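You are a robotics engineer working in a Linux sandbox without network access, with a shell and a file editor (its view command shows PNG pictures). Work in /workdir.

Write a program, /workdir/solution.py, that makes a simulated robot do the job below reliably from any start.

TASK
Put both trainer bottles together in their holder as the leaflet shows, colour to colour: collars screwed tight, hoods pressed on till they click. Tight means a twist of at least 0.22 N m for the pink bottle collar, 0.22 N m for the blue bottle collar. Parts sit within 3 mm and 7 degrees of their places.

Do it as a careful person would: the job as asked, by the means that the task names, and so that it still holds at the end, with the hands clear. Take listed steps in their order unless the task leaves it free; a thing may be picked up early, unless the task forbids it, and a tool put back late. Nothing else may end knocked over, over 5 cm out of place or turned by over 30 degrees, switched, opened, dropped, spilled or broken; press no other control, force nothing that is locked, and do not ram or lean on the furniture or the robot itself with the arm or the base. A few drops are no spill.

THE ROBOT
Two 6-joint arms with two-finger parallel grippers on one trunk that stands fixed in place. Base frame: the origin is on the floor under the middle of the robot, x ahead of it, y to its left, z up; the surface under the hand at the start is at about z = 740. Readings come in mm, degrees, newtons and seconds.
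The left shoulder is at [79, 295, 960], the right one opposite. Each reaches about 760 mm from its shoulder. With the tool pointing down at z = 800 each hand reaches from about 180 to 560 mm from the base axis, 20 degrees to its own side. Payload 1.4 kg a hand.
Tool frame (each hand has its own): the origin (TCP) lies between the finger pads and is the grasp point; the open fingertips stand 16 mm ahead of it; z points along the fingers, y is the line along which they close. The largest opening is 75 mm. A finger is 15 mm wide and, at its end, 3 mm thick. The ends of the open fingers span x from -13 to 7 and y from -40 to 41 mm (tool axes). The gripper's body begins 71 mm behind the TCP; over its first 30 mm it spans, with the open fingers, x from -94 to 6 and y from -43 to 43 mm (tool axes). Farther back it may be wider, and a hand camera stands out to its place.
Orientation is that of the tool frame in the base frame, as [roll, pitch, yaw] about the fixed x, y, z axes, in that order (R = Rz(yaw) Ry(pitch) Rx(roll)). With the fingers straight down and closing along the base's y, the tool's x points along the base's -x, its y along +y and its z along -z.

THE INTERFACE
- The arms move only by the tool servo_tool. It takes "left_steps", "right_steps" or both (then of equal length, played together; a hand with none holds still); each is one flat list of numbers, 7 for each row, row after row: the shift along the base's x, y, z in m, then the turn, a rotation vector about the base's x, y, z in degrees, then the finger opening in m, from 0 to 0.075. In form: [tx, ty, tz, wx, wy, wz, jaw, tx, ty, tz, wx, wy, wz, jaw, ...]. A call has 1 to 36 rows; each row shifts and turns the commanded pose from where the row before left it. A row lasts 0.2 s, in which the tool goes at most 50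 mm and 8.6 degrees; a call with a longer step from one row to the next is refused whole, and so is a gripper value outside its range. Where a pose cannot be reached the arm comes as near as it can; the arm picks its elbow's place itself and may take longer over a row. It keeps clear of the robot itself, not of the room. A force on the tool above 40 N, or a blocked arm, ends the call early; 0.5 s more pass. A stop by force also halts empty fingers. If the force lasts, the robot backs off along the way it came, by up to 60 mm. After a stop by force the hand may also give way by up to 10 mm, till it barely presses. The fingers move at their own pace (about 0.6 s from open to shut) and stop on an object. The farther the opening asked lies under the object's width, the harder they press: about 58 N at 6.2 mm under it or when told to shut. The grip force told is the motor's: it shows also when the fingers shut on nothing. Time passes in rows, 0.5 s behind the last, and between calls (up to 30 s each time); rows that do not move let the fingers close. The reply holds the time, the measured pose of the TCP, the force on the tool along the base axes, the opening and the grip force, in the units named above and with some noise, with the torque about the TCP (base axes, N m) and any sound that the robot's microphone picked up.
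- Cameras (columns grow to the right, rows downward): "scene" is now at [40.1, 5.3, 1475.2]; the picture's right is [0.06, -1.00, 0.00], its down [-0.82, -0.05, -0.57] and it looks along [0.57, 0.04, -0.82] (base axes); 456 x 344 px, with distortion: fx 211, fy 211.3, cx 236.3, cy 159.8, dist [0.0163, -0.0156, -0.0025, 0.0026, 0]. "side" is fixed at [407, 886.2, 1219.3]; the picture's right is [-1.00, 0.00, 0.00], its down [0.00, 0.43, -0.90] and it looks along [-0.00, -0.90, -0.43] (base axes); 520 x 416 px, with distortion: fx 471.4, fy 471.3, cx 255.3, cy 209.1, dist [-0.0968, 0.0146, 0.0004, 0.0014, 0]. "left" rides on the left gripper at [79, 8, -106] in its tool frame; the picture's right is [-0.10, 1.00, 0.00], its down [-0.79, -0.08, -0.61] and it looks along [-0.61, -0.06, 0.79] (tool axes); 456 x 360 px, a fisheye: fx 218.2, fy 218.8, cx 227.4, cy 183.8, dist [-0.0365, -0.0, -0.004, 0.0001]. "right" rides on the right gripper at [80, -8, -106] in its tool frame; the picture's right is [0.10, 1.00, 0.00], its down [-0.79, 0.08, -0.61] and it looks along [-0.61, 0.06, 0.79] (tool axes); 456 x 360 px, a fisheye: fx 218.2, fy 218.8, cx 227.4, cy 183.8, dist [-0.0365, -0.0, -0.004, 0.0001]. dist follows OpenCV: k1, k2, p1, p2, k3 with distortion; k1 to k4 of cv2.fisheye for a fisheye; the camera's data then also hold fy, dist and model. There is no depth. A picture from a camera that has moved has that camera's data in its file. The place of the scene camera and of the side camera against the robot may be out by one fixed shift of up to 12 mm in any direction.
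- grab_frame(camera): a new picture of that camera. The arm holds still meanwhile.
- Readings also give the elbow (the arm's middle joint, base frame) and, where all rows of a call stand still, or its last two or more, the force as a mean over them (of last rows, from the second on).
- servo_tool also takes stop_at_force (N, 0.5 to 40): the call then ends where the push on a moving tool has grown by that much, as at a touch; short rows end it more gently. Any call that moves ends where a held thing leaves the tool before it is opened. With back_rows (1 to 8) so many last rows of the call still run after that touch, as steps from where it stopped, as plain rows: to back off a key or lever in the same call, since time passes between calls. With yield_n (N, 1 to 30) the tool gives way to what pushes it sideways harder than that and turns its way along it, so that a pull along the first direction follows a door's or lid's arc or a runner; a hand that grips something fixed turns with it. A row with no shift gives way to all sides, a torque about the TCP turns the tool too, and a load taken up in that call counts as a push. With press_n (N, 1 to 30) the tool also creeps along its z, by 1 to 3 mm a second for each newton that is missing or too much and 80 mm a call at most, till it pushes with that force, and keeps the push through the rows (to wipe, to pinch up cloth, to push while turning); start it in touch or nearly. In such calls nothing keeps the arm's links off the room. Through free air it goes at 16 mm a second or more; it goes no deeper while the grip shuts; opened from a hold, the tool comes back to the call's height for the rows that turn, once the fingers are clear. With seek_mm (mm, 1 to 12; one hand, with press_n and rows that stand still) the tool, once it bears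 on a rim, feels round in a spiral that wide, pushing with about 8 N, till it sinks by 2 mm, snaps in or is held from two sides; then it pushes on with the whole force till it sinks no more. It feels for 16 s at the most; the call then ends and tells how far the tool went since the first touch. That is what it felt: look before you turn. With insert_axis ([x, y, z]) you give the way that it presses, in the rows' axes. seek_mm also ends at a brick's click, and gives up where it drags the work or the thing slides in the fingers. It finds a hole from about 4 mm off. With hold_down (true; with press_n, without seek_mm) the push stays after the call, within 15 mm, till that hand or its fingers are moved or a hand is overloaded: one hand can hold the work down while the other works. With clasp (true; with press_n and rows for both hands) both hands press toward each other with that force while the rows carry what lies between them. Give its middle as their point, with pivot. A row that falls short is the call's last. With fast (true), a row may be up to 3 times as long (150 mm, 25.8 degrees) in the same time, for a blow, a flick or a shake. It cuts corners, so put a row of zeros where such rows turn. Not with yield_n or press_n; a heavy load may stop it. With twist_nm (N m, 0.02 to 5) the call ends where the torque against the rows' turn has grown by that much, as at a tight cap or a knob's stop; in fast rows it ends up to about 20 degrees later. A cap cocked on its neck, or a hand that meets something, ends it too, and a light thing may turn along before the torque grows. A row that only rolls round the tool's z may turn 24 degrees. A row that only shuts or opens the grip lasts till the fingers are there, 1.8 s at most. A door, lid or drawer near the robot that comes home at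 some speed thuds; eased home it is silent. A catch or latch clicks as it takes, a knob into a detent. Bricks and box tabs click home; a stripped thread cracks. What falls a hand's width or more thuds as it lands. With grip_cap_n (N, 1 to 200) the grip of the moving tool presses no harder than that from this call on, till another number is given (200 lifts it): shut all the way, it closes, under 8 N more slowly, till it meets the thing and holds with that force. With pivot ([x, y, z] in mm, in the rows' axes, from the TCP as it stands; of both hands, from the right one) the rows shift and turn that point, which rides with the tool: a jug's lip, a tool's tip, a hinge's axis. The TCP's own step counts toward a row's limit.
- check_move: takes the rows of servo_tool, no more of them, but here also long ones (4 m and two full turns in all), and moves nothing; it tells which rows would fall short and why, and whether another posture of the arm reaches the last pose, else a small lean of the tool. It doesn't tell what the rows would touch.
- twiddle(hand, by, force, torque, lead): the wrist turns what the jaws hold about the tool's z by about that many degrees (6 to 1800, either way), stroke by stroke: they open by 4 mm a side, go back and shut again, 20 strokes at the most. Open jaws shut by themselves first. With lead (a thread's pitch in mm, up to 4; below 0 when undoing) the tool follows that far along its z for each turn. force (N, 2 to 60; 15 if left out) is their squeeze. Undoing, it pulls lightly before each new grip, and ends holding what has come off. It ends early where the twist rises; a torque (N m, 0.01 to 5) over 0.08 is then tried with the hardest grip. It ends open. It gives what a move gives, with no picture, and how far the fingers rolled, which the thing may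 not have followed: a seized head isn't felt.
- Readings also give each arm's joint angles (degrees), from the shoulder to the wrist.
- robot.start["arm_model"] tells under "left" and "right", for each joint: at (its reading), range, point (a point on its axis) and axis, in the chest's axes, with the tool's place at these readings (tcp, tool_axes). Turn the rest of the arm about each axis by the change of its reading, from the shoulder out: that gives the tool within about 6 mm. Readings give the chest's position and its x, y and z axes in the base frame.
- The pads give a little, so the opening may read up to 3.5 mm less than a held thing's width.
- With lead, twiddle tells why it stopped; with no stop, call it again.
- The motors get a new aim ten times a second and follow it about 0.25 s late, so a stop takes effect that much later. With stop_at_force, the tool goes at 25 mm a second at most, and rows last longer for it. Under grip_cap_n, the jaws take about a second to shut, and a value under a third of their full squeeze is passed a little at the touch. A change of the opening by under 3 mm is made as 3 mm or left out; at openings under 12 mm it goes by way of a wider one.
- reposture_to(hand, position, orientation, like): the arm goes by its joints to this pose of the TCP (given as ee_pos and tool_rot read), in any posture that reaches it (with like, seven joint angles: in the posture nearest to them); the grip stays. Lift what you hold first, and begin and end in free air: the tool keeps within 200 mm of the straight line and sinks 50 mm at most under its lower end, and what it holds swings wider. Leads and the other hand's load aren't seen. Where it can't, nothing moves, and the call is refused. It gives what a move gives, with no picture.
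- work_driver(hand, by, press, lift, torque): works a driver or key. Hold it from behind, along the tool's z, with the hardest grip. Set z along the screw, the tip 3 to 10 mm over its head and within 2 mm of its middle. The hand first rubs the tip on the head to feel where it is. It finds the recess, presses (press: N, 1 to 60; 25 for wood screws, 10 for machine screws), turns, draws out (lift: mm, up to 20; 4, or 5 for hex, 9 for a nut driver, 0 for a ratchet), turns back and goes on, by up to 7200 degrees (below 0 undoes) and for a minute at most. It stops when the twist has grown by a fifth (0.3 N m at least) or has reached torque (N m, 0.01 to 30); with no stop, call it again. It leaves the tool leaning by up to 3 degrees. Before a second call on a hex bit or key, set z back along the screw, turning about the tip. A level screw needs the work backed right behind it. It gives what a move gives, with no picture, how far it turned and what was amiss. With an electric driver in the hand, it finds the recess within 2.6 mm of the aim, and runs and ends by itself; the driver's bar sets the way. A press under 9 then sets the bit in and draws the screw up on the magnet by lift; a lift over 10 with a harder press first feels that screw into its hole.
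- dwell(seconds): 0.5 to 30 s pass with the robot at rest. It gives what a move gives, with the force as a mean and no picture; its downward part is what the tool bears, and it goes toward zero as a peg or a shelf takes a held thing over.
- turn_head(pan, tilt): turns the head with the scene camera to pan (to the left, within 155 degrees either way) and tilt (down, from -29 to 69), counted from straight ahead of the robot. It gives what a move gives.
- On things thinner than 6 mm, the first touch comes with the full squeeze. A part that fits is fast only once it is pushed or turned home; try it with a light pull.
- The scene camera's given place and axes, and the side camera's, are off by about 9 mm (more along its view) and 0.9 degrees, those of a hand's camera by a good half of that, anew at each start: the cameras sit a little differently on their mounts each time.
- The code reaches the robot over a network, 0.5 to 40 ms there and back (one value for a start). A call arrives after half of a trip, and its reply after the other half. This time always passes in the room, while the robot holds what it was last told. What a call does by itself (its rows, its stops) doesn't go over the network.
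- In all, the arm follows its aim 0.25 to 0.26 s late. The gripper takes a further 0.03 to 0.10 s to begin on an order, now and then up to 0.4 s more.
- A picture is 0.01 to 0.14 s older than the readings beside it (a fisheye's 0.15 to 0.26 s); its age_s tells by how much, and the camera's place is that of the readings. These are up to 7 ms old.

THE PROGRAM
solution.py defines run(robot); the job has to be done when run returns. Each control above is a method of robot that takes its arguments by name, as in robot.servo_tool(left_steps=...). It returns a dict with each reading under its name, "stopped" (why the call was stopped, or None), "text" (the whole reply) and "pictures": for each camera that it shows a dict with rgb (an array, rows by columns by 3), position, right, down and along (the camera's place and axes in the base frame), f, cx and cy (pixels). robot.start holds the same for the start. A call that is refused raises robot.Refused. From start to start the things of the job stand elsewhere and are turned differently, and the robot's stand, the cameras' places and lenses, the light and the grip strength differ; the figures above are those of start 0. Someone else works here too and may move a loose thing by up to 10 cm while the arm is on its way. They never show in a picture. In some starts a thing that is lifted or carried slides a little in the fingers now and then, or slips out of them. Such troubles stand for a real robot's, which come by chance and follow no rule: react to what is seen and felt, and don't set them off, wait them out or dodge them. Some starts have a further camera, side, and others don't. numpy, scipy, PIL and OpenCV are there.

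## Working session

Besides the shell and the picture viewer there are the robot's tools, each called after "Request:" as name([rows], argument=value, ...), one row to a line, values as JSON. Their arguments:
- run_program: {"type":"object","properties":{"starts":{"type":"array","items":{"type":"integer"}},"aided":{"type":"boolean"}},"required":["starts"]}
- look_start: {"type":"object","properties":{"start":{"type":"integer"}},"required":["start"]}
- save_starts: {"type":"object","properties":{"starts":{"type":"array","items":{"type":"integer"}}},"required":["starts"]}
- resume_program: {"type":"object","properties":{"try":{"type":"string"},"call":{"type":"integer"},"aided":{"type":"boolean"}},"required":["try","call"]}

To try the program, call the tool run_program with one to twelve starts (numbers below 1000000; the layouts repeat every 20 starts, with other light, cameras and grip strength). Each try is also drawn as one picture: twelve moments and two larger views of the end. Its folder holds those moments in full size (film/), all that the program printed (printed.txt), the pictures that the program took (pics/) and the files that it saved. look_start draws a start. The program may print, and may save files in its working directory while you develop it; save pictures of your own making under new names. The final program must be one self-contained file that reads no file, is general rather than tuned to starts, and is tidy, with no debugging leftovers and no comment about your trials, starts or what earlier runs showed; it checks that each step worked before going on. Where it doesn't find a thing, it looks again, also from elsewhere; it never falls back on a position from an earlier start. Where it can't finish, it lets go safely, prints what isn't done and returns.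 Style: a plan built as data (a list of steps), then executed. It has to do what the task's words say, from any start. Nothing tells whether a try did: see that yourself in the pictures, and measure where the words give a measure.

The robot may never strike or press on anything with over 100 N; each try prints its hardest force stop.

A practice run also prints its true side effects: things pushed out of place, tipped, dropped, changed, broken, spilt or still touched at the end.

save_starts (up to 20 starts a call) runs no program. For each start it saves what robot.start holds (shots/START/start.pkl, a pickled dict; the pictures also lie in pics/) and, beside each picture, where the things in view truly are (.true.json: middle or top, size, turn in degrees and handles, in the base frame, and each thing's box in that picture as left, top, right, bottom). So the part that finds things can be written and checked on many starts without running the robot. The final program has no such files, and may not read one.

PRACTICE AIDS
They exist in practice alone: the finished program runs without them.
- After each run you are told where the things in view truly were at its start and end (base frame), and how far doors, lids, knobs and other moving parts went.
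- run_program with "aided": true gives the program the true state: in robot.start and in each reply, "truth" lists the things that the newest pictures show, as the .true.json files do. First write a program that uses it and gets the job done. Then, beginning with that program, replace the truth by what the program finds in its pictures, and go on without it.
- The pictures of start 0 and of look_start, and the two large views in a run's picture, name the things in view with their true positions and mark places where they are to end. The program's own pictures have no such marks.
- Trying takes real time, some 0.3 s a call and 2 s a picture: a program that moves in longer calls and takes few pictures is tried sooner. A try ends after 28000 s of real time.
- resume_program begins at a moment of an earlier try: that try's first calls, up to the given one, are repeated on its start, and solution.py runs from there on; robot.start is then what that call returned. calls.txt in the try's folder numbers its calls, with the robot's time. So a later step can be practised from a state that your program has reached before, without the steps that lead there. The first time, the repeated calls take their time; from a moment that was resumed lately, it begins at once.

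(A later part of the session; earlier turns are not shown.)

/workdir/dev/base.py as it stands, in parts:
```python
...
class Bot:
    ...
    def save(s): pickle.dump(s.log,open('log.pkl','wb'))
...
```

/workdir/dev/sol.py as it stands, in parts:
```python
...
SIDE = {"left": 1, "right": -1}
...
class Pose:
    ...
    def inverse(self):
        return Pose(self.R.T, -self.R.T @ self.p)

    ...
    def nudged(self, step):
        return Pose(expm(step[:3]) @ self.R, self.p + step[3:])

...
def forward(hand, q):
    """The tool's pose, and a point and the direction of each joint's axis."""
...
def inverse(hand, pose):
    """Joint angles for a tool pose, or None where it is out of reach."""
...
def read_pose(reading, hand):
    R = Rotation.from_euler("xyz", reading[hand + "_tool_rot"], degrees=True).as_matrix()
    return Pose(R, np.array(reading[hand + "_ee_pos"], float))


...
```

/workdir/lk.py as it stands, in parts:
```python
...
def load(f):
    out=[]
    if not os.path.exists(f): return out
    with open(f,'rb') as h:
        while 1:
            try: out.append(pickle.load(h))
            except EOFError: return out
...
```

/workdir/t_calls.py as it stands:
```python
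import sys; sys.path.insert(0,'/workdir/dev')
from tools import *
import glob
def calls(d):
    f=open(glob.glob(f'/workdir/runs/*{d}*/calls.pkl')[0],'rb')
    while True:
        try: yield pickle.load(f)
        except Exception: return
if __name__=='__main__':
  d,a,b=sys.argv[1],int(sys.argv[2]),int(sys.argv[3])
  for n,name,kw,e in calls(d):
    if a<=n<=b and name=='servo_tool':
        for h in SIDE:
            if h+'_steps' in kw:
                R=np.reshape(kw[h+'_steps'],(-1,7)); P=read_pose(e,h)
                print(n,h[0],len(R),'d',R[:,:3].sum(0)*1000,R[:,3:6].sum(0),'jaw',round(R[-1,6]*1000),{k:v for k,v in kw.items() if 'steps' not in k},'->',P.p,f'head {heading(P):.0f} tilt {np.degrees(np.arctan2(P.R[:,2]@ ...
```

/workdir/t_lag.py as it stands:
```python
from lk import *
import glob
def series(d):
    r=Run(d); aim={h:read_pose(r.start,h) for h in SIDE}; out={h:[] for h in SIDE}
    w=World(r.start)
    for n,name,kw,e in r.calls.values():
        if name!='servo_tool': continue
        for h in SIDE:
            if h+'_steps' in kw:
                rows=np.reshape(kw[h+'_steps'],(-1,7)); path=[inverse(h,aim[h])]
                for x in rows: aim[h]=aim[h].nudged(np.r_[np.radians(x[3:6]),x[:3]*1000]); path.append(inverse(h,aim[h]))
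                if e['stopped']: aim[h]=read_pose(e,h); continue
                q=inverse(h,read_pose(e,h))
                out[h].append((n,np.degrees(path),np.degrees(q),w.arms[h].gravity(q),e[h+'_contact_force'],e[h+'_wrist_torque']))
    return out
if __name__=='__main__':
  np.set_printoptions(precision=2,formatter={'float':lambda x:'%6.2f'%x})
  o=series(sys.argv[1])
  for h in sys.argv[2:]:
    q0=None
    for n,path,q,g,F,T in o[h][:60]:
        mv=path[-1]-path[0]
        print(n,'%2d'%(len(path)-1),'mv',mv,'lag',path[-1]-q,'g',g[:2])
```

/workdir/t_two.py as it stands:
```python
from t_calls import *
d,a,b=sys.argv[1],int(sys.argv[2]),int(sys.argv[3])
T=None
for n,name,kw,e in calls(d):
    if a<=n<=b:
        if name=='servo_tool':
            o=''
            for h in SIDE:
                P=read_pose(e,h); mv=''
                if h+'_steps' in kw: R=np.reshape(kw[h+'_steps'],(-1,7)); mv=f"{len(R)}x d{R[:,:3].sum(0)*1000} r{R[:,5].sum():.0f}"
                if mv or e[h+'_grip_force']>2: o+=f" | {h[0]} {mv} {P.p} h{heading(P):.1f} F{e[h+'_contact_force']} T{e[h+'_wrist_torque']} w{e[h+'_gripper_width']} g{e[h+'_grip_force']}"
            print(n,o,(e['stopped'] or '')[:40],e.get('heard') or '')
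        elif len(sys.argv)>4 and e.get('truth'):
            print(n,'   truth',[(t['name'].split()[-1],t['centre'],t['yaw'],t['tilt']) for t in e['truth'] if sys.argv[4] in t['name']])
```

View /workdir/v/a.png

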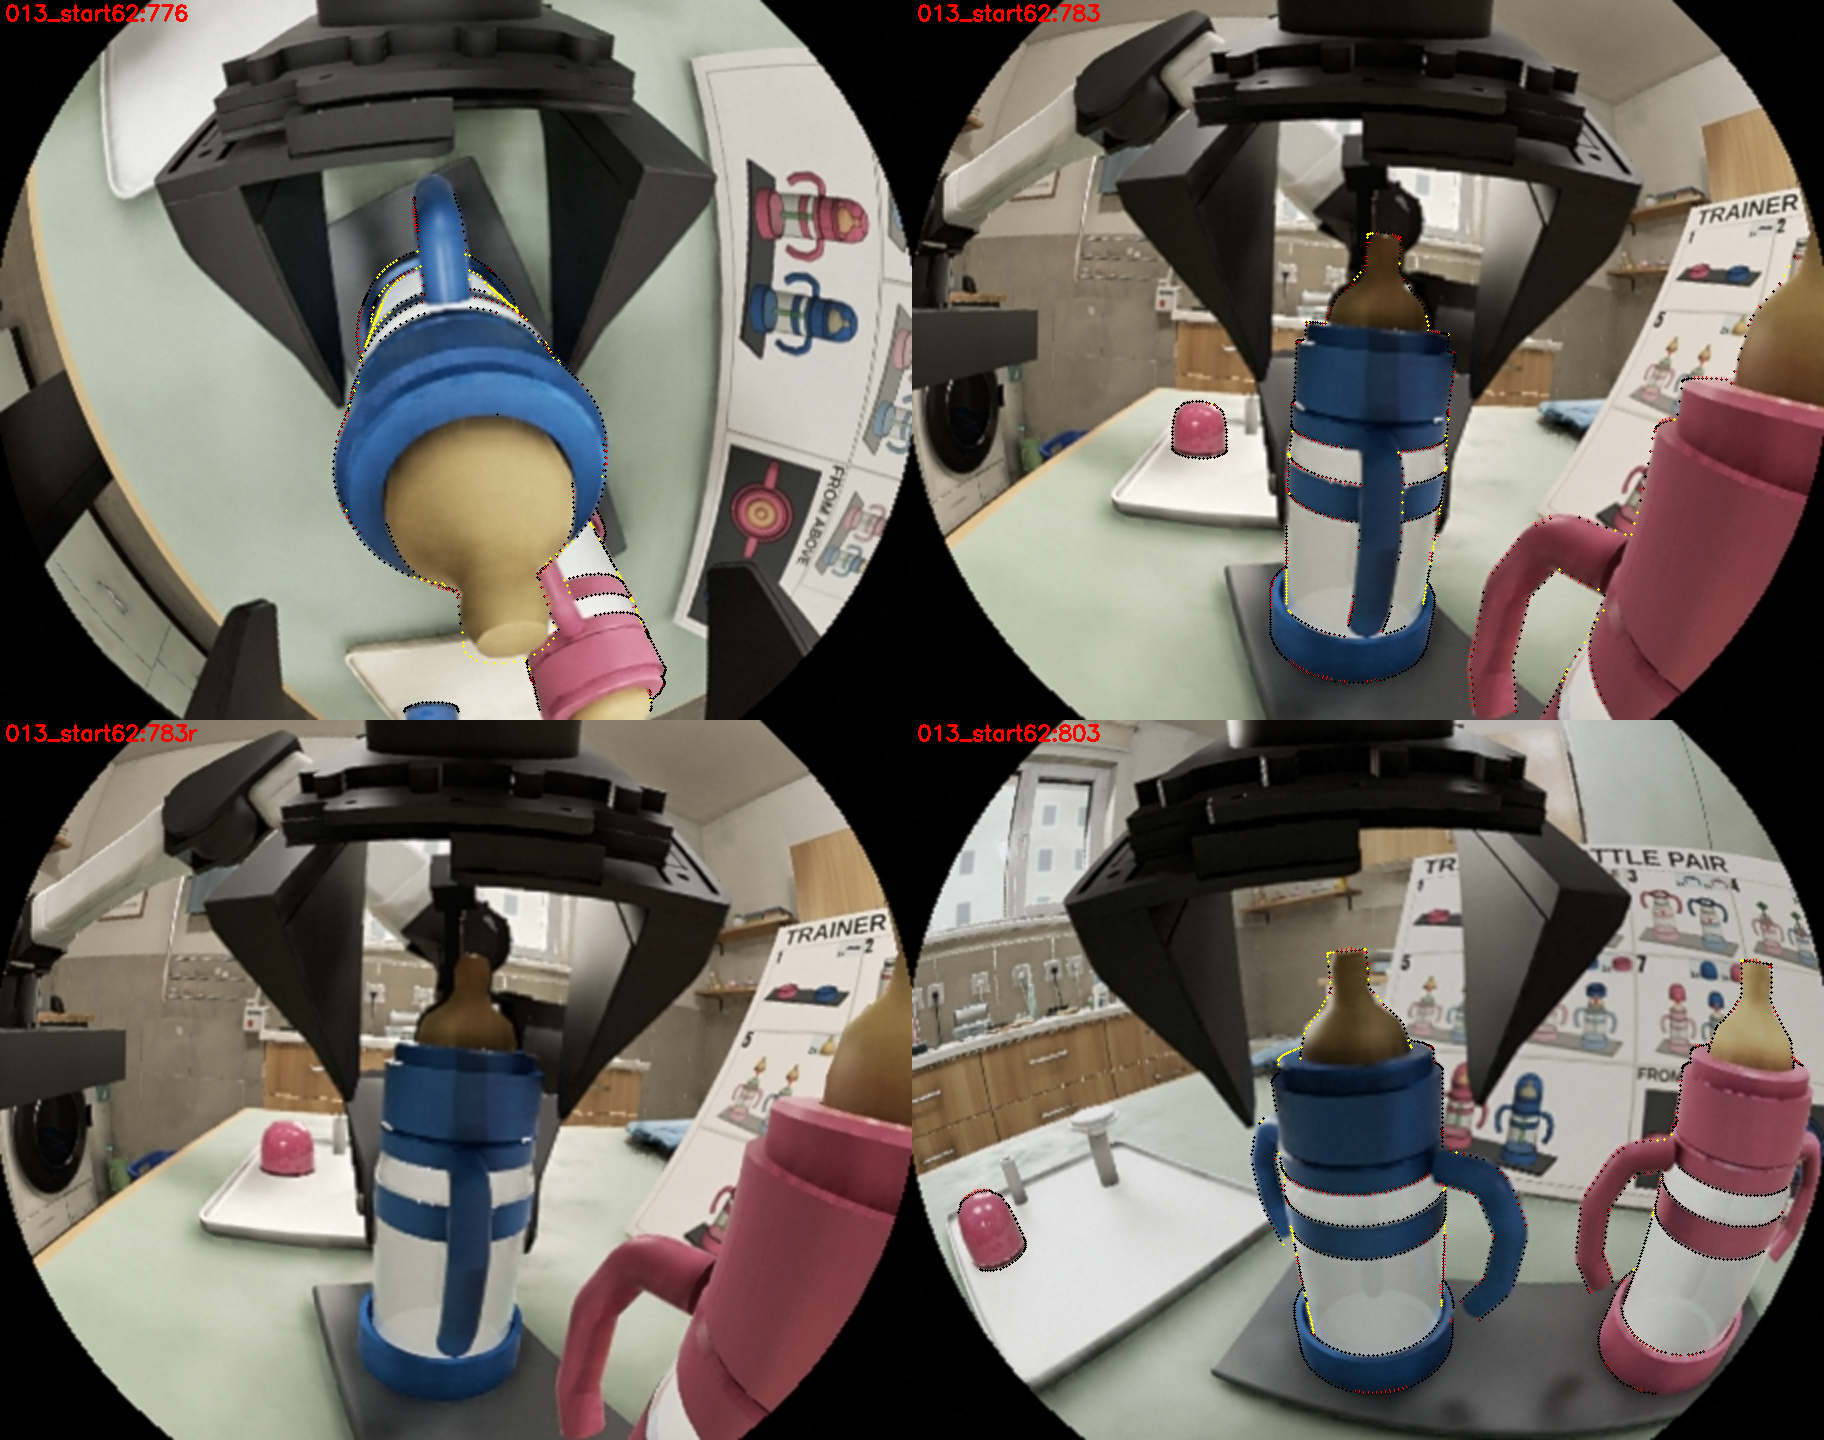

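```bash
cd /workdir && for s in 60 61 62 63 64 65 66 67 68 69 70 71; do echo $s $(stat -c %y runs/013_start$s/start.pkl | cut -c12-19) $(stat -c %y runs/013_start$s/out.txt | cut -c12-19); done; python3 t_two.py 013_start62 840 903 pink | cut -c1-260 | awk '!/truth/ || NR%3==0'; grep -A42 "===== fit pink hood" runs/013_start62/out.txt | grep look | cut -c1-220
```

```text
60 14:51:19 15:06:17
61 14:52:27 15:08:54
62 14:52:28 16:59:19
63 14:51:17 15:17:56
64 14:51:23 15:01:45
65 14:51:19 15:06:17
66 14:52:30 15:06:38
67 14:50:14 14:57:43
68 14:52:27 15:09:42
69 14:50:14 15:32:32
70 14:50:13 15:06:10
71 14:50:13 14:53:45
840  | l 3x d[0. 0. 0.] r0 [412.  312.9 766.8] h8.4 F[0.6, -0.5, -0.1] T[0.0, 0.01, -0.01] w52.4 g10.7  
841  | l 5x d[-0.8  0.2 53.8] r0 [412.1 314.8 819. ] h8.7 F[1.3, -0.6, -2.4] T[0.01, -0.02, 0.0] w52.4 g10.1  
842    truth [('bottle', [549.0, -57.0, 804.0], 88.0, 0), ('ring', [549.0, -56.0, 812.0], -77.0, 0), ('collar', [549.0, -57.0, 857.0], 177.0, 0), ('hood', [418.0, 315.0, 818.0], -90.0, 0)]
843  | l  [412.1 314.8 819.1] h8.7 F[1.4, -0.7, -1.0] T[0.03, -0.02, 0.02] w52.4 g9.9 | r 5x d[ 48.2 -37.9 -24.2] r-12 [ 452.1 -152.1  937.4] h51.7 F[2.1, 1.2, 1.0] T[-0.04, 0.04, 0.02] w75.0 g0.1  
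845  | l 22x d[ 134.4 -368.   127.9] r-46 [545.  -53.6 945.9] h-37.0 F[4.3, -4.0, 1.3] T[0.01, 0.02, 0.02] w52.4 g10.3  
848  | l 3x d[  0.4  -0.8 -13.5] r0 [544.6 -55.1 932.4] h-37.0 F[7.1, -5.2, 0.8] T[0.03, 0.03, -0.01] w52.4 g9.5  
851  | l 4x d[ -2.1   0.1 -24.9] r0 [543.9 -56.7 911.5] h-36.9 F[-4.4, 3.4, -1.3] T[-0.05, -0.02, 0.01] w52.4 g10.5  
854  | l 3x d[ -0.9   0.8 -10.4] r0 [542.1 -55.8 898.8] h-36.8 F[3.7, -1.8, 0.8] T[0.0, 0.09, 0.0] w52.4 g9.9  
857  | l 2x d[0.8 0.9 1.1] r0 [542.2 -54.6 898.2] h-36.7 F[2.9, -2.5, 0.4] T[-0.01, 0.04, -0.01] w52.4 g9.7  
860  | l 2x d[ 1.  -0.3  1.9] r0 [544.2 -55.3 900.8] h-36.7 F[-1.7, 0.5, -0.9] T[-0.02, 0.0, -0.02] w52.4 g10.1  
863  | l 2x d[-0.6  0.4  0.5] r0 [544.5 -55.  901.1] h-36.7 F[0.9, 0.2, -0.1] T[-0.03, 0.02, 0.02] w52.4 g10.3  
866  | l 5x d[ -0.8  -0.3 -11.3] r0 [544.2 -55.8 902.3] h-36.7 F[-2.2, 1.5, -1.3] T[-0.03, -0.01, 0.03] w52.4 g10.2 stopped in row 2 (left hand): the force  
869  | l 2x d[-0.7  1.2 -0.4] r0 [543.1 -54.5 901.4] h-36.6 F[-3.4, 1.5, -0.4] T[-0.06, -0.03, -0.01] w52.4 g10.4  
872  | l 5x d[  0.1  -0.4 -10.7] r0 [543.  -55.  892.3] h-36.6 F[0.6, -0.4, 1.3] T[0.04, 0.04, -0.05] w52.4 g10.2  
875  | l 3x d[0. 0. 0.] r0 [543.8 -54.1 891.7] h-36.5 F[0.8, -0.6, 0.5] T[-0.01, 0.04, 0.03] w68.5 g0.1  
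876  | l 6x d[ 0.2  1.7 60.4] r0 [545.2 -52.7 951.6] h-36.5 F[-5.1, 3.4, -1.9] T[-0.05, -0.01, 0.06] w68.5 g0.0  
878    truth [('bottle', [549.0, -57.0, 804.0], 88.0, 0), ('ring', [549.0, -56.0, 812.0], -77.0, 0), ('collar', [549.0, -57.0, 857.0], 177.0, 0), ('hood', [549.0, -57.0, 887.0], -134.0, 0)]
879  | r 3x d[0. 0. 0.] r0 [ 451.9 -152.2  937.2] h51.6 F[0.5, -0.3, 0.2] T[-0.02, -0.01, 0.0] w0.0 g39.3  
880  | l 18x d[-200.5  485.5   48.1] r61 [342.8 432.9 996.4] h24.5 F[2.2, 1.1, 1.5] T[0.02, 0.05, 0.0] w68.5 g0.1 | r  [ 451.9 -152.1  937.2] h51.6 F[0.6, 0.2, 0.1] T[-0.01, 0.0, -0.02] w0.0 g39.6  
881  | r 11x d[92.8 97.7 25.7] r-21 [545.5 -53.9 964. ] h30.9 F[-0.8, -0.8, 0.0] T[0.0, -0.08, 0.07] w0.0 g39.5  
883  | r 2x d[  0.1   2.7 -14.2] r-0 [543.4 -51.7 948.1] h30.8 F[3.4, 2.7, 1.6] T[-0.02, 0.02, 0.02] w0.0 g39.2  
884    truth [('bottle', [549.0, -57.0, 804.0], 88.0, 0), ('ring', [549.0, -56.0, 812.0], -77.0, 0), ('collar', [549.0, -57.0, 857.0], 177.0, 0), ('hood', [549.0, -57.0, 887.0], -134.0, 0)]
885  | r 3x d[  0.8   0.5 -13.7] r0 [546.5 -51.2 936. ] h30.7 F[4.5, 2.6, 2.9] T[-0.05, 0.03, 0.0] w0.0 g39.4  
887  | r 2x d[ 1.   0.4 -0. ] r0 [546.5 -50.6 936.5] h30.7 F[-4.0, -1.4, -0.4] T[0.02, -0.04, 0.01] w0.0 g39.6  
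888  | r 2x d[ 0.8 -0.2 -0.4] r0 [548.2 -51.  936.3] h30.6 F[-3.8, -1.7, -1.4] T[0.0, -0.03, -0.01] w0.0 g39.7  
889  | r 3x d[ 0.  0. -3.] r0 [547.6 -51.4 934.8] h30.6 F[0.3, 0.0, 2.2] T[-0.06, 0.03, 0.02] w0.0 g39.7  
890  | r 3x d[ 0.  0. -3.] r0 [551.  -50.4 934.8] h30.6 F[1.5, 1.2, 5.3] T[-0.04, 0.01, -0.03] w0.0 g38.7  
891  | r 3x d[ 0.  0. -3.] r0 [553.6 -49.  934.6] h30.6 F[1.9, 1.6, 8.5] T[-0.04, 0.03, -0.01] w0.0 g39.0  
892  | r 3x d[ 0.  0. -3.] r0 [556.6 -47.  934.6] h30.6 F[1.8, 1.2, 8.7] T[-0.07, 0.05, 0.0] w0.0 g39.6  
893  | r 3x d[ 0.  0. -3.] r0 [560.  -45.5 934.3] h30.6 F[0.9, 1.2, 9.9] T[-0.05, 0.02, -0.03] w0.0 g39.8  
894  | r 3x d[ 0.  0. -3.] r0 [562.  -44.4 934.1] h30.6 F[2.1, 0.2, 12.7] T[-0.06, 0.06, -0.02] w0.0 g39.4  
895  | r 3x d[ 0.  0. -3.] r0 [564.4 -43.2 933.2] h30.7 F[1.3, 0.8, 10.5] T[-0.07, 0.03, -0.04] w0.0 g39.3  
896  | r 3x d[ 0.  0. -3.] r0 [555.9 -46.5 918.7] h30.7 F[-0.4, 0.4, 3.0] T[-0.01, 0.03, -0.01] w0.0 g39.4  
897  | r 3x d[ 0.  0. -3.] r0 [556.6 -45.8 916.6] h30.8 F[2.1, 0.9, 3.6] T[-0.01, -0.01, 0.0] w0.0 g39.7  
898  | r 3x d[ 0.  0. -3.] r0 [557.8 -45.3 914.2] h30.8 F[4.1, 2.3, 5.1] T[-0.05, 0.04, -0.03] w0.0 g38.8  
899  | r 3x d[ 0.  0. -3.] r0 [558.3 -44.3 913. ] h30.8 F[3.0, 1.7, 5.3] T[-0.02, 0.05, -0.03] w0.0 g39.1  
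900  | r 3x d[ 0.  0. -3.] r0 [559.  -43.6 911.2] h30.8 F[2.4, 2.4, 6.4] T[-0.08, 0.06, 0.02] w0.0 g39.2  
901  | r 6x d[-3.8 -3.2 64.4] r0 [543.  -52.2 964.7] h30.8 F[-5.0, -2.3, -2.7] T[0.02, -0.03, -0.02] w0.0 g39.3  
902    truth [('bottle', [550.0, -57.0, 804.0], 88.0, 0), ('ring', [550.0, -56.0, 812.0], -76.0, 0), ('collar', [550.0, -57.0, 857.0], 178.0, 0), ('hood', [538.0, -59.0, 887.0], -132.0, 22)]
  look 834 l pwe10 pbo10 pri9 pte10 pco10 pho9 bwe10 bbo9 bri8 bte9 bco9 
  look 836 l pwe10 pho9 bwe9 bbo9 bri8 bte9 bco10 
  look 838 l pwe10 pri9 pho8 bwe9 bbo9 bri7 bco10 
  look 842 l pwe10 pri8 pco10 pho10 bwe10 bbo9 bri7 bte8 bco9  | held hood 0.96 in [10.1  0.4 21.2] lean 2.6 off [-127.3  374.1  -65.9] true [-131.  372.] z[796.0, 840.0] t0
  look 844 r pwe9 pbo9 pri10 pte8 pco9 bwe9 bbo9 bri9 bte4 bco9  | held hood -1.00 in [10.1  0.4 21.2] lean 2.5 off [-128.3  374.9  -65.8] true [-131.  372.] z[796.0, 840.0] t0
  look 846 l pwe8 pbo8 pri9 pte9 pco6 pho10 bco10 bho10  | held hood 0.99 in [10.4  0.2 20.6] lean 1.7 off [-2.   1.  55.5] true [0. 0.] z[917.0, 962.0] t1
  look 847 l pwe8 pbo8 pri9 pte9 pco6 pho10 bco10 bho10  | held hood 0.99 in [10.5  0.2 20.6] lean 1.7 off [-2.   1.  55.5] true [0. 0.] z[917.0, 962.0] t1
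  look 849 l pwe9 pbo9 pri9 pte9 pco6 pho10 bri10 bco10 bho10  | held hood 0.98 in [10.5  0.2 20.6] lean 0.6 off [-0.9  0.1 41.5] true [1. 0.] z[903.0, 949.0] t2
  look 850 r pwe9 pbo9 pri10 pte8 pco9 pho9 bwe9 bbo9 bri9 bte5 bco9  | held hood 0.94 in [ 9.7  0.1 21.5] lean 0.7 off [ 0.3 -0.9 41.2] true [1. 0.] z[902.0, 949.0] t2
  look 852 l pwe9 pbo9 pri9 pco7 pho10 bri10 bco10 bho10  | held hood 0.98 in [ 9.9  0.2 21.4] lean 0.4 off [-0.2 -1.6 21.2] true [ 0. -2.] z[884.0, 929.0] t2
  look 853 r pwe9 pbo9 pri10 pco9 pho10 bwe9 bbo9 bri9 bte4 bco10  | held hood 0.98 in [ 9.6  0.1 21.6] lean 0.4 off [ 0.1 -1.9 21.3] true [ 0. -2.] z[884.0, 929.0] t2
  look 855 l pwe9 pbo9 pri9 pco7 pho10 bbo4 bri10 bco9 bho10  | held hood 0.97 in [ 9.8  0.1 21.5] lean 0.8 off [-1.6 -0.5  9. ] true [-1.  0.] z[870.0, 915.0] t1
  look 856 r pwe9 pbo9 pri10 pco7 pho9 bwe9 bbo9 bri8 bte3 bco10  | held hood 0.88 in [ 9.7  0.1 21.6] lean 0.6 off [-1.5 -0.6  8.8] true [-1.  0.] z[870.0, 915.0] t1
  look 858 l pwe9 pbo9 pri8 pco6 pho10 bbo4 bri9 bco8 bho9  | held hood 0.98 in [ 9.7  0.1 21.6] lean 0.8 off [-2.2  0.1  7.7] true [-2.  0.] z[870.0, 915.0] t1
  look 859 r pwe9 pbo9 pri10 pco7 pho9 bwe9 bbo9 bri8 bte3 bco10  | held hood 0.90 in [ 9.7  0.1 21.7] lean 0.6 off [-2.1 -0.   7.7] true [-2.  0.] z[870.0, 915.0] t1
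  look 861 l pwe9 pbo9 pri9 pco7 pho10 bri10 bco9 bho10  | held hood 0.97 in [ 9.7  0.1 21.7] lean 0.2 off [-0.  -0.7  9.9] true [ 0. -1.] z[872.0, 918.0] t2
  look 862 r pwe9 pbo9 pri10 pco9 pho10 bwe9 bbo10 bri9 bte3 bco10  | held hood 0.95 in [ 9.6  0.1 21.7] lean 0.2 off [ 0.1 -0.8  9.8] true [ 0. -1.] z[872.0, 918.0] t2
  look 864 l pwe9 pbo9 pri9 pco7 pho10 bri10 bco10 bho10  | held hood 0.97 in [ 9.7  0.1 21.7] lean 0.2 off [ 0.2 -0.7  9.9] true [ 0. -1.] z[872.0, 918.0] t2
  look 865 r pwe9 pbo9 pri10 pco8 pho10 bwe9 bbo10 bri9 bte3 bco9  | held hood 0.98 in [ 9.6  0.1 21.8] lean 0.2 off [ 0.3 -0.8  9.9] true [ 0. -1.] z[872.0, 918.0] t2
  look 867 l pwe9 pbo9 pri9 pco7 pho10 bri10 bco10 bho10  | held hood 0.98 in [10.3  0.2 21.2] lean 0.5 off [ 0.1 -0.7 11.4] true [ 0. -1.] z[874.0, 920.0] t2
  look 868 r pwe9 pbo9 pri10 pco9 pho10 bwe9 bbo9 bri9 bte3 bco9  | held hood 0.98 in [ 9.6  0.2 21.8] lean 0.4 off [ 0.7 -1.3 11.3] true [ 0. -1.] z[874.0, 920.0] t2
  look 870 l pwe9 pbo9 pri9 pco6 pho10 bri10 bco9 bho10  | held hood 0.97 in [ 9.8  0.2 21.7] lean 0.5 off [-0.4  0.6 10.4] true [0. 1.] z[873.0, 919.0] t2
  look 871 r pwe9 pbo9 pri10 pco9 pho10 bwe9 bbo9 bri9 bte3 bco10  | held hood 0.98 in [ 9.6  0.2 21.9] lean 0.2 off [-0.2  0.4 10.5] true [0. 1.] z[873.0, 919.0] t2
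  look 873 l pwe10 pbo9 pri9 pco7 pho9 bbo5 bri10 bco9 bho10  | held hood 0.92 in [10.5  0.2 21.2] lean 0.3 off [-0.8  0.8  1.5] true [0. 0.] z[865.0, 910.0] t1
  look 874 r pwe9 pbo9 pri10 pco7 pho9 bwe9 bbo9 bri9 bte3 bco9  | held hood 0.91 in [ 9.8  0.1 22. ] lean 0.5 off [-0.1  0.1  1.4] true [0. 0.] z[865.0, 910.0] t1
  look 877 l pwe8 pbo9 pri10 pco7 pho8 bco10 bho10 
  look 878 r pwe9 pbo9 pri10 pco8 pho10 bwe9 bbo10 bri9 bte3 bco9 
  look 882 r pwe8 pbo9 pri10 pco8 pho9 bwe8 bbo9 bri9 bte9 bco8 
  look 884 r pwe9 pbo9 pri10 pco7 pho7 bwe9 bbo9 bri9 bte8 bco8 
  look 886 r pwe9 pbo9 pri10 pco8 pho7 bwe9 bbo9 bri9 bte8 bco7 
  look 902 l bco10 
  look 903 r pwe9 pbo9 pri9 pco8 pho3 bwe9 bbo9 bri9 bte9 bco8 
```

```bash
cd /workdir && cat t_lag2.py | head -40; cat > t_stiff.py <<'EOF'
from t_calls import *
import pickle
rows=[]
for d in sys.argv[1:]:
    st=pickle.load(open(glob.glob(f'/workdir/runs/*{d}*/start.pkl')[0],'rb')); aim={h:read_pose(st,h) for h in SIDE}; ok={h:True for h in SIDE}; D=[]
    for n,name,kw,e in calls(d):
        if name!='servo_tool': continue
        for h in SIDE:
            if h+'_steps' not in kw: continue
            R=np.reshape(kw[h+'_steps'],(-1,7))
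            for r in R: aim[h]=aim[h].nudged(np.r_[np.radians(r[3:6]),r[:3]*1000])
            P=read_pose(e,h)
            if e['stopped'] or 'out of reach' in e['text']: aim[h]=P; ok[h]=False; continue
            qa,q=inverse(h,aim[h]),inverse(h,P)
            if qa is None or q is None: continue
            _,pts,ax=forward(h,q); F=np.array(e[h+'_contact_force']); T=np.array(e[h+'_wrist_torque'])
            tau=ax@T+(np.cross(ax,(P.p-pts)/1000)@F)
            D.append((n,h=='left',ok[h],*np.degrees(q-qa),*tau))
    D=np.array(D); np.save(f'/tmp/st_{d[-2:]}.npy',D)
    for left in (0,1):
        A=D[(D[:,1]==left)]; dd=np.diff(A[:,3:],axis=0); k=(np.diff(A[:,0])<=3)&(abs(dd[:,:6]).max(1)<3)
        out=[]
        for j in range(6):
            x,y=dd[k,j],dd[k,6+j]; g=(x@y)/(x@x)
            for _ in range(5): w=1/(1+((y-g*x)/(np.median(abs(y-g*x))*2))**2); g=((w*x)@y)/((w*x)@x)
            out.append(f'{g*57.3:6.1f}({np.std(x):.2f},{np.median(abs(y-g*x)):.2f})')
        print(d,left,*out)
EOF
python3 t_stiff.py 013_start62 013_start69 013_start63 013_start60 008_start44
```

```text
from t_lag import *
np.set_printoptions(precision=2,formatter={'float':lambda x:'%6.2f'%x})
D=[]
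for d in sorted(glob.glob('runs/006_*')):
    o=series(d)
    for h in SIDE:
        prev=None
        for n,path,q,g,F,T in o[h]:
            f=lambda q:forward(h,np.radians(q))[0]
            lag=f(q).gap(f(path[-1])); mv=f(path[0]).gap(f(path[-1])); R=rz(np.radians(q[0]))
            cur=(R.T@lag[3:],path[-1]-q,norm(mv[3:]))
            if prev is not None: D.append((d,h,n,R.T@mv[3:],cur[0],prev[0],path[-1]-path[0],cur[1],prev[1],prev[2],F))
            prev=cur
for name,lo,hi,plo,phi in (('tiny',.01,3,0,999),('short',3,15,0,999),('mid',15,80,0,80),('mid after long',5,80,80,999),('long',80,999,0,999)):
    S=[x for x in D if lo<norm(x[3])<hi and plo<=x[9]<phi and x[10][2]<3.5]
    L=np.array([x[4] for x in S]); Pv=np.array([x[5] for x in S]); M=np.array([x[3] for x in S])
    print(name,len(S),'mean',L.mean(0),'std',L.std(0),'trim err',np.sqrt(((L-Pv)**2).mean(0)))
    for k in range(3):
        A=np.c_[Pv[:,k],np.ones(len(S)),M[:,k]/np.maximum(norm(M),1)]; c=np.linalg.lstsq(A,L[:,k],rcond=None)[0]; print('    ',k,c,'%.2f'%(L[:,k]-A@c).std())
S=[x for x in D if .01<norm(x[3])<80 and x[10][2]<3.5]
L=np.array([x[7] for x in S]); Pv=np.array([x[8] for x in S]); M=np.array([x[6] for x in S])
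for k in range(6):
    A=np.c_[Pv[:,k],np.ones(len(S)),np.tanh(M[:,k]/.3),np.tanh(M[:,k]/3)]; c=np.linalg.lstsq(A,L[:,k],rcond=None)[0]; print('j',k,c,'%.2f'%(L[:,k]-A@c).std(),L[:,k].std())
013_start62 0    3.3(0.18,0.31)  -11.5(0.39,0.46)   19.4(0.66,0.78)   -9.5(0.79,0.47)   -1.4(0.47,0.11)    6.0(0.41,0.05)
013_start62 1   27.8(0.15,0.23)    5.6(0.32,0.40)   11.5(0.46,0.75)  -16.5(0.46,0.51)    0.2(0.50,0.10)    4.3(0.40,0.06)
013_start69 0  -13.8(0.15,0.23)    5.7(0.31,0.38)   15.4(0.54,0.64)   -7.9(0.58,0.48)    1.7(0.34,0.10)    1.5(0.32,0.06)
013_start69 1  -24.9(0.19,0.20)  -17.6(0.41,0.44)   42.0(0.66,0.77)  -24.2(0.68,0.55)    2.6(0.56,0.09)    0.0(0.41,0.05)
013_start63 0    0.5(0.17,0.21)  -27.7(0.37,0.39)   67.8(0.44,0.94)  -54.5(0.53,0.62)    2.4(0.51,0.09)    0.9(0.42,0.05)
013_start63 1    9.2(0.18,0.19)    9.1(0.31,0.39)   -1.7(0.43,0.82)  -13.7(0.47,0.60)    3.5(0.51,0.10)    1.1(0.33,0.06)
013_start60 0   11.2(0.17,0.19)  -29.2(0.35,0.35)   52.2(0.46,0.87)  -67.5(0.44,0.53)    5.1(0.34,0.09)    8.6(0.35,0.08)
013_start60 1    4.1(0.15,0.20)  -30.7(0.30,0.35)   68.3(0.42,0.62)  -48.1(0.47,0.52)   -0.4(0.39,0.08)    2.8(0.32,0.06)
008_start44 0  -20.4(0.12,0.21)   34.8(0.31,0.54)    5.0(0.31,0.81)   -2.0(0.39,0.46)    6.6(0.27,0.08)    0.6(0.34,0.05)
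008_start44 1   16.7(0.15,0.15)   15.5(0.26,0.30)   32.5(0.30,0.54)    3.1(0.43,0.29)   -3.3(0.20,0.09)    0.3(0.30,0.04)
```

```bash
cd /workdir && cat > t_stiff2.py <<'EOF'
from t_calls import *
import pickle
np.set_printoptions(precision=2,formatter={'float':lambda x:'%6.2f'%x})
d,h=sys.argv[1:3]; a,b=map(int,sys.argv[3:5]); aim=None
for n,name,kw,e in calls(d):
    if name!='servo_tool' or n<a or n>b: continue
    P=read_pose(e,h)
    if aim is None: aim=P
    elif h+'_steps' in kw:
        for r in np.reshape(kw[h+'_steps'],(-1,7)): aim=aim.nudged(np.r_[np.radians(r[3:6]),r[:3]*1000])
    qa,q=inverse(h,aim),inverse(h,P); _,pts,ax=forward(h,q); F=np.array(e[h+'_contact_force']); T=np.array(e[h+'_wrist_torque'])
    print(n,'q',np.degrees(q).round(),'dq',np.degrees(q-qa),'tau',ax@T+(np.cross(ax,(P.p-pts)/1000)@F),F,e.get('heard') or '')
EOF
python3 t_stiff2.py 013_start62 right 888 896; grep -n "snap" runs/012_start44/out.txt; grep -n "sent" runs/012_start44/out.txt | tail -14 | cut -c1-200
```

```text
888 q [ 27.00  42.00  61.00  43.00  -2.00  -3.00] dq [  0.00   0.00   0.00   0.00   0.00   0.00] tau [  0.11   0.81   1.38   1.04  -0.02   0.02] [ -3.80  -1.70  -1.40] 
889 q [ 27.00  42.00  61.00  43.00  -2.00  -3.00] dq [ -0.01   0.02  -0.46   0.64   0.01  -0.01] tau [ -0.05  -1.11  -0.78  -0.22   0.04  -0.04] [  0.30   0.00   2.20] 
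890 q [ 26.00  42.00  61.00  42.00  -3.00  -3.00] dq [ -0.10  -0.10  -0.54  -0.16  -0.10  -0.05] tau [  0.18  -2.83  -2.26  -0.93  -0.04   0.02] [  1.50   1.20   5.30] 
891 q [ 26.00  42.00  62.00  40.00  -2.00  -3.00] dq [ -0.08  -0.38  -0.29  -1.14  -0.05   0.01] tau [  0.30  -4.55  -3.53  -1.38  -0.10   0.02] [  1.90   1.60   8.50] 
892 q [ 27.00  42.00  63.00  39.00  -2.00  -3.00] dq [ -0.03  -0.36  -0.62  -1.73  -0.03   0.01] tau [  0.14  -4.65  -3.54  -1.34  -0.04  -0.02] [  1.80   1.20   8.70] 
893 q [ 27.00  42.00  63.00  37.00  -2.00  -3.00] dq [ -0.05  -0.41  -0.71  -2.59  -0.06  -0.05] tau [  0.34  -5.35  -3.87  -1.37  -0.10   0.03] [  0.90   1.20   9.90] 
894 q [ 27.00  42.00  64.00  36.00  -2.00  -3.00] dq [ -0.02  -0.54  -0.80  -3.07   0.02   0.01] tau [ -0.46  -6.87  -5.02  -1.81   0.12  -0.04] [  2.10   0.20  12.70] 
895 q [ 26.00  42.00  64.00  35.00  -3.00  -3.00] dq [ -0.05  -0.55  -0.94  -3.62  -0.11  -0.06] tau [  0.03  -5.72  -4.17  -1.51   0.01   0.00] [  1.30   0.80  10.50] 
896 q [ 27.00  42.00  65.00  36.00  -2.00  -3.00] dq [  0.04  -0.04  -0.44  -1.82  -0.07   0.04] tau [  0.29  -1.57  -1.00  -0.25  -0.10   0.04] [ -0.40   0.40   3.00] 
179:   HEARD 606 snap
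170:   sent n597 z 959.8 lag [0.9 0.5 0.2] [ 0.2  0.1 -0. ] F [-0.4, 0.2, -0.6] T [0.03, -0.03, -0.02] w 40.4 g 0.1
172:   sent n599 z 946.0 lag [ 2.3 -0.7  0.7] [ 0.  -0.1  0. ] F [-0.7, 1.2, 0.0] T [0.03, 0.02, -0.02] w 25.4 g 0.1
174:   sent n601 z 929.5 lag [1.1 0.1 0.9] [-0.  -0.2 -0.1] F [-1.4, 0.8, 2.6] T [-0.02, 0.02, -0.02] w 5.0 g 0.9
176:   sent n603 z 929.5 lag [1.5 0.8 1.4] [ 0.1 -0.4 -0. ] F [0.0, 0.3, 2.0] T [0.02, -0.02, 0.01] w 0.0 g 20.0
177:   sent n604 z 928.8 lag [ 1.5  0.1 -0.9] [ 0.  -0.3 -0.1] F [0.7, -0.8, 4.9] T [0.04, -0.01, 0.01] w 0.0 g 20.0
178:   sent n605 z 928.1 lag [ 0.9  0.3 -3.2] [ 0.1 -0.4 -0.2] F [-0.9, 0.1, 15.2] T [0.08, -0.03, -0.01] w 0.0 g 19.8
180:   sent n606 z 926.7 lag [ 1.7  0.5 -4.8] [ 0.2 -0.4 -0.2] F [0.0, -1.4, 17.7] T [0.08, 0.0, 0.01] w 0.0 g 19.7
181:   sent n607 z 957.2 lag [2.  1.6 1.6] [ 0.1 -0.3  0.2] F [0.9, -0.1, -1.3] T [-0.01, -0.02, -0.02] w 0.0 g 19.9
```

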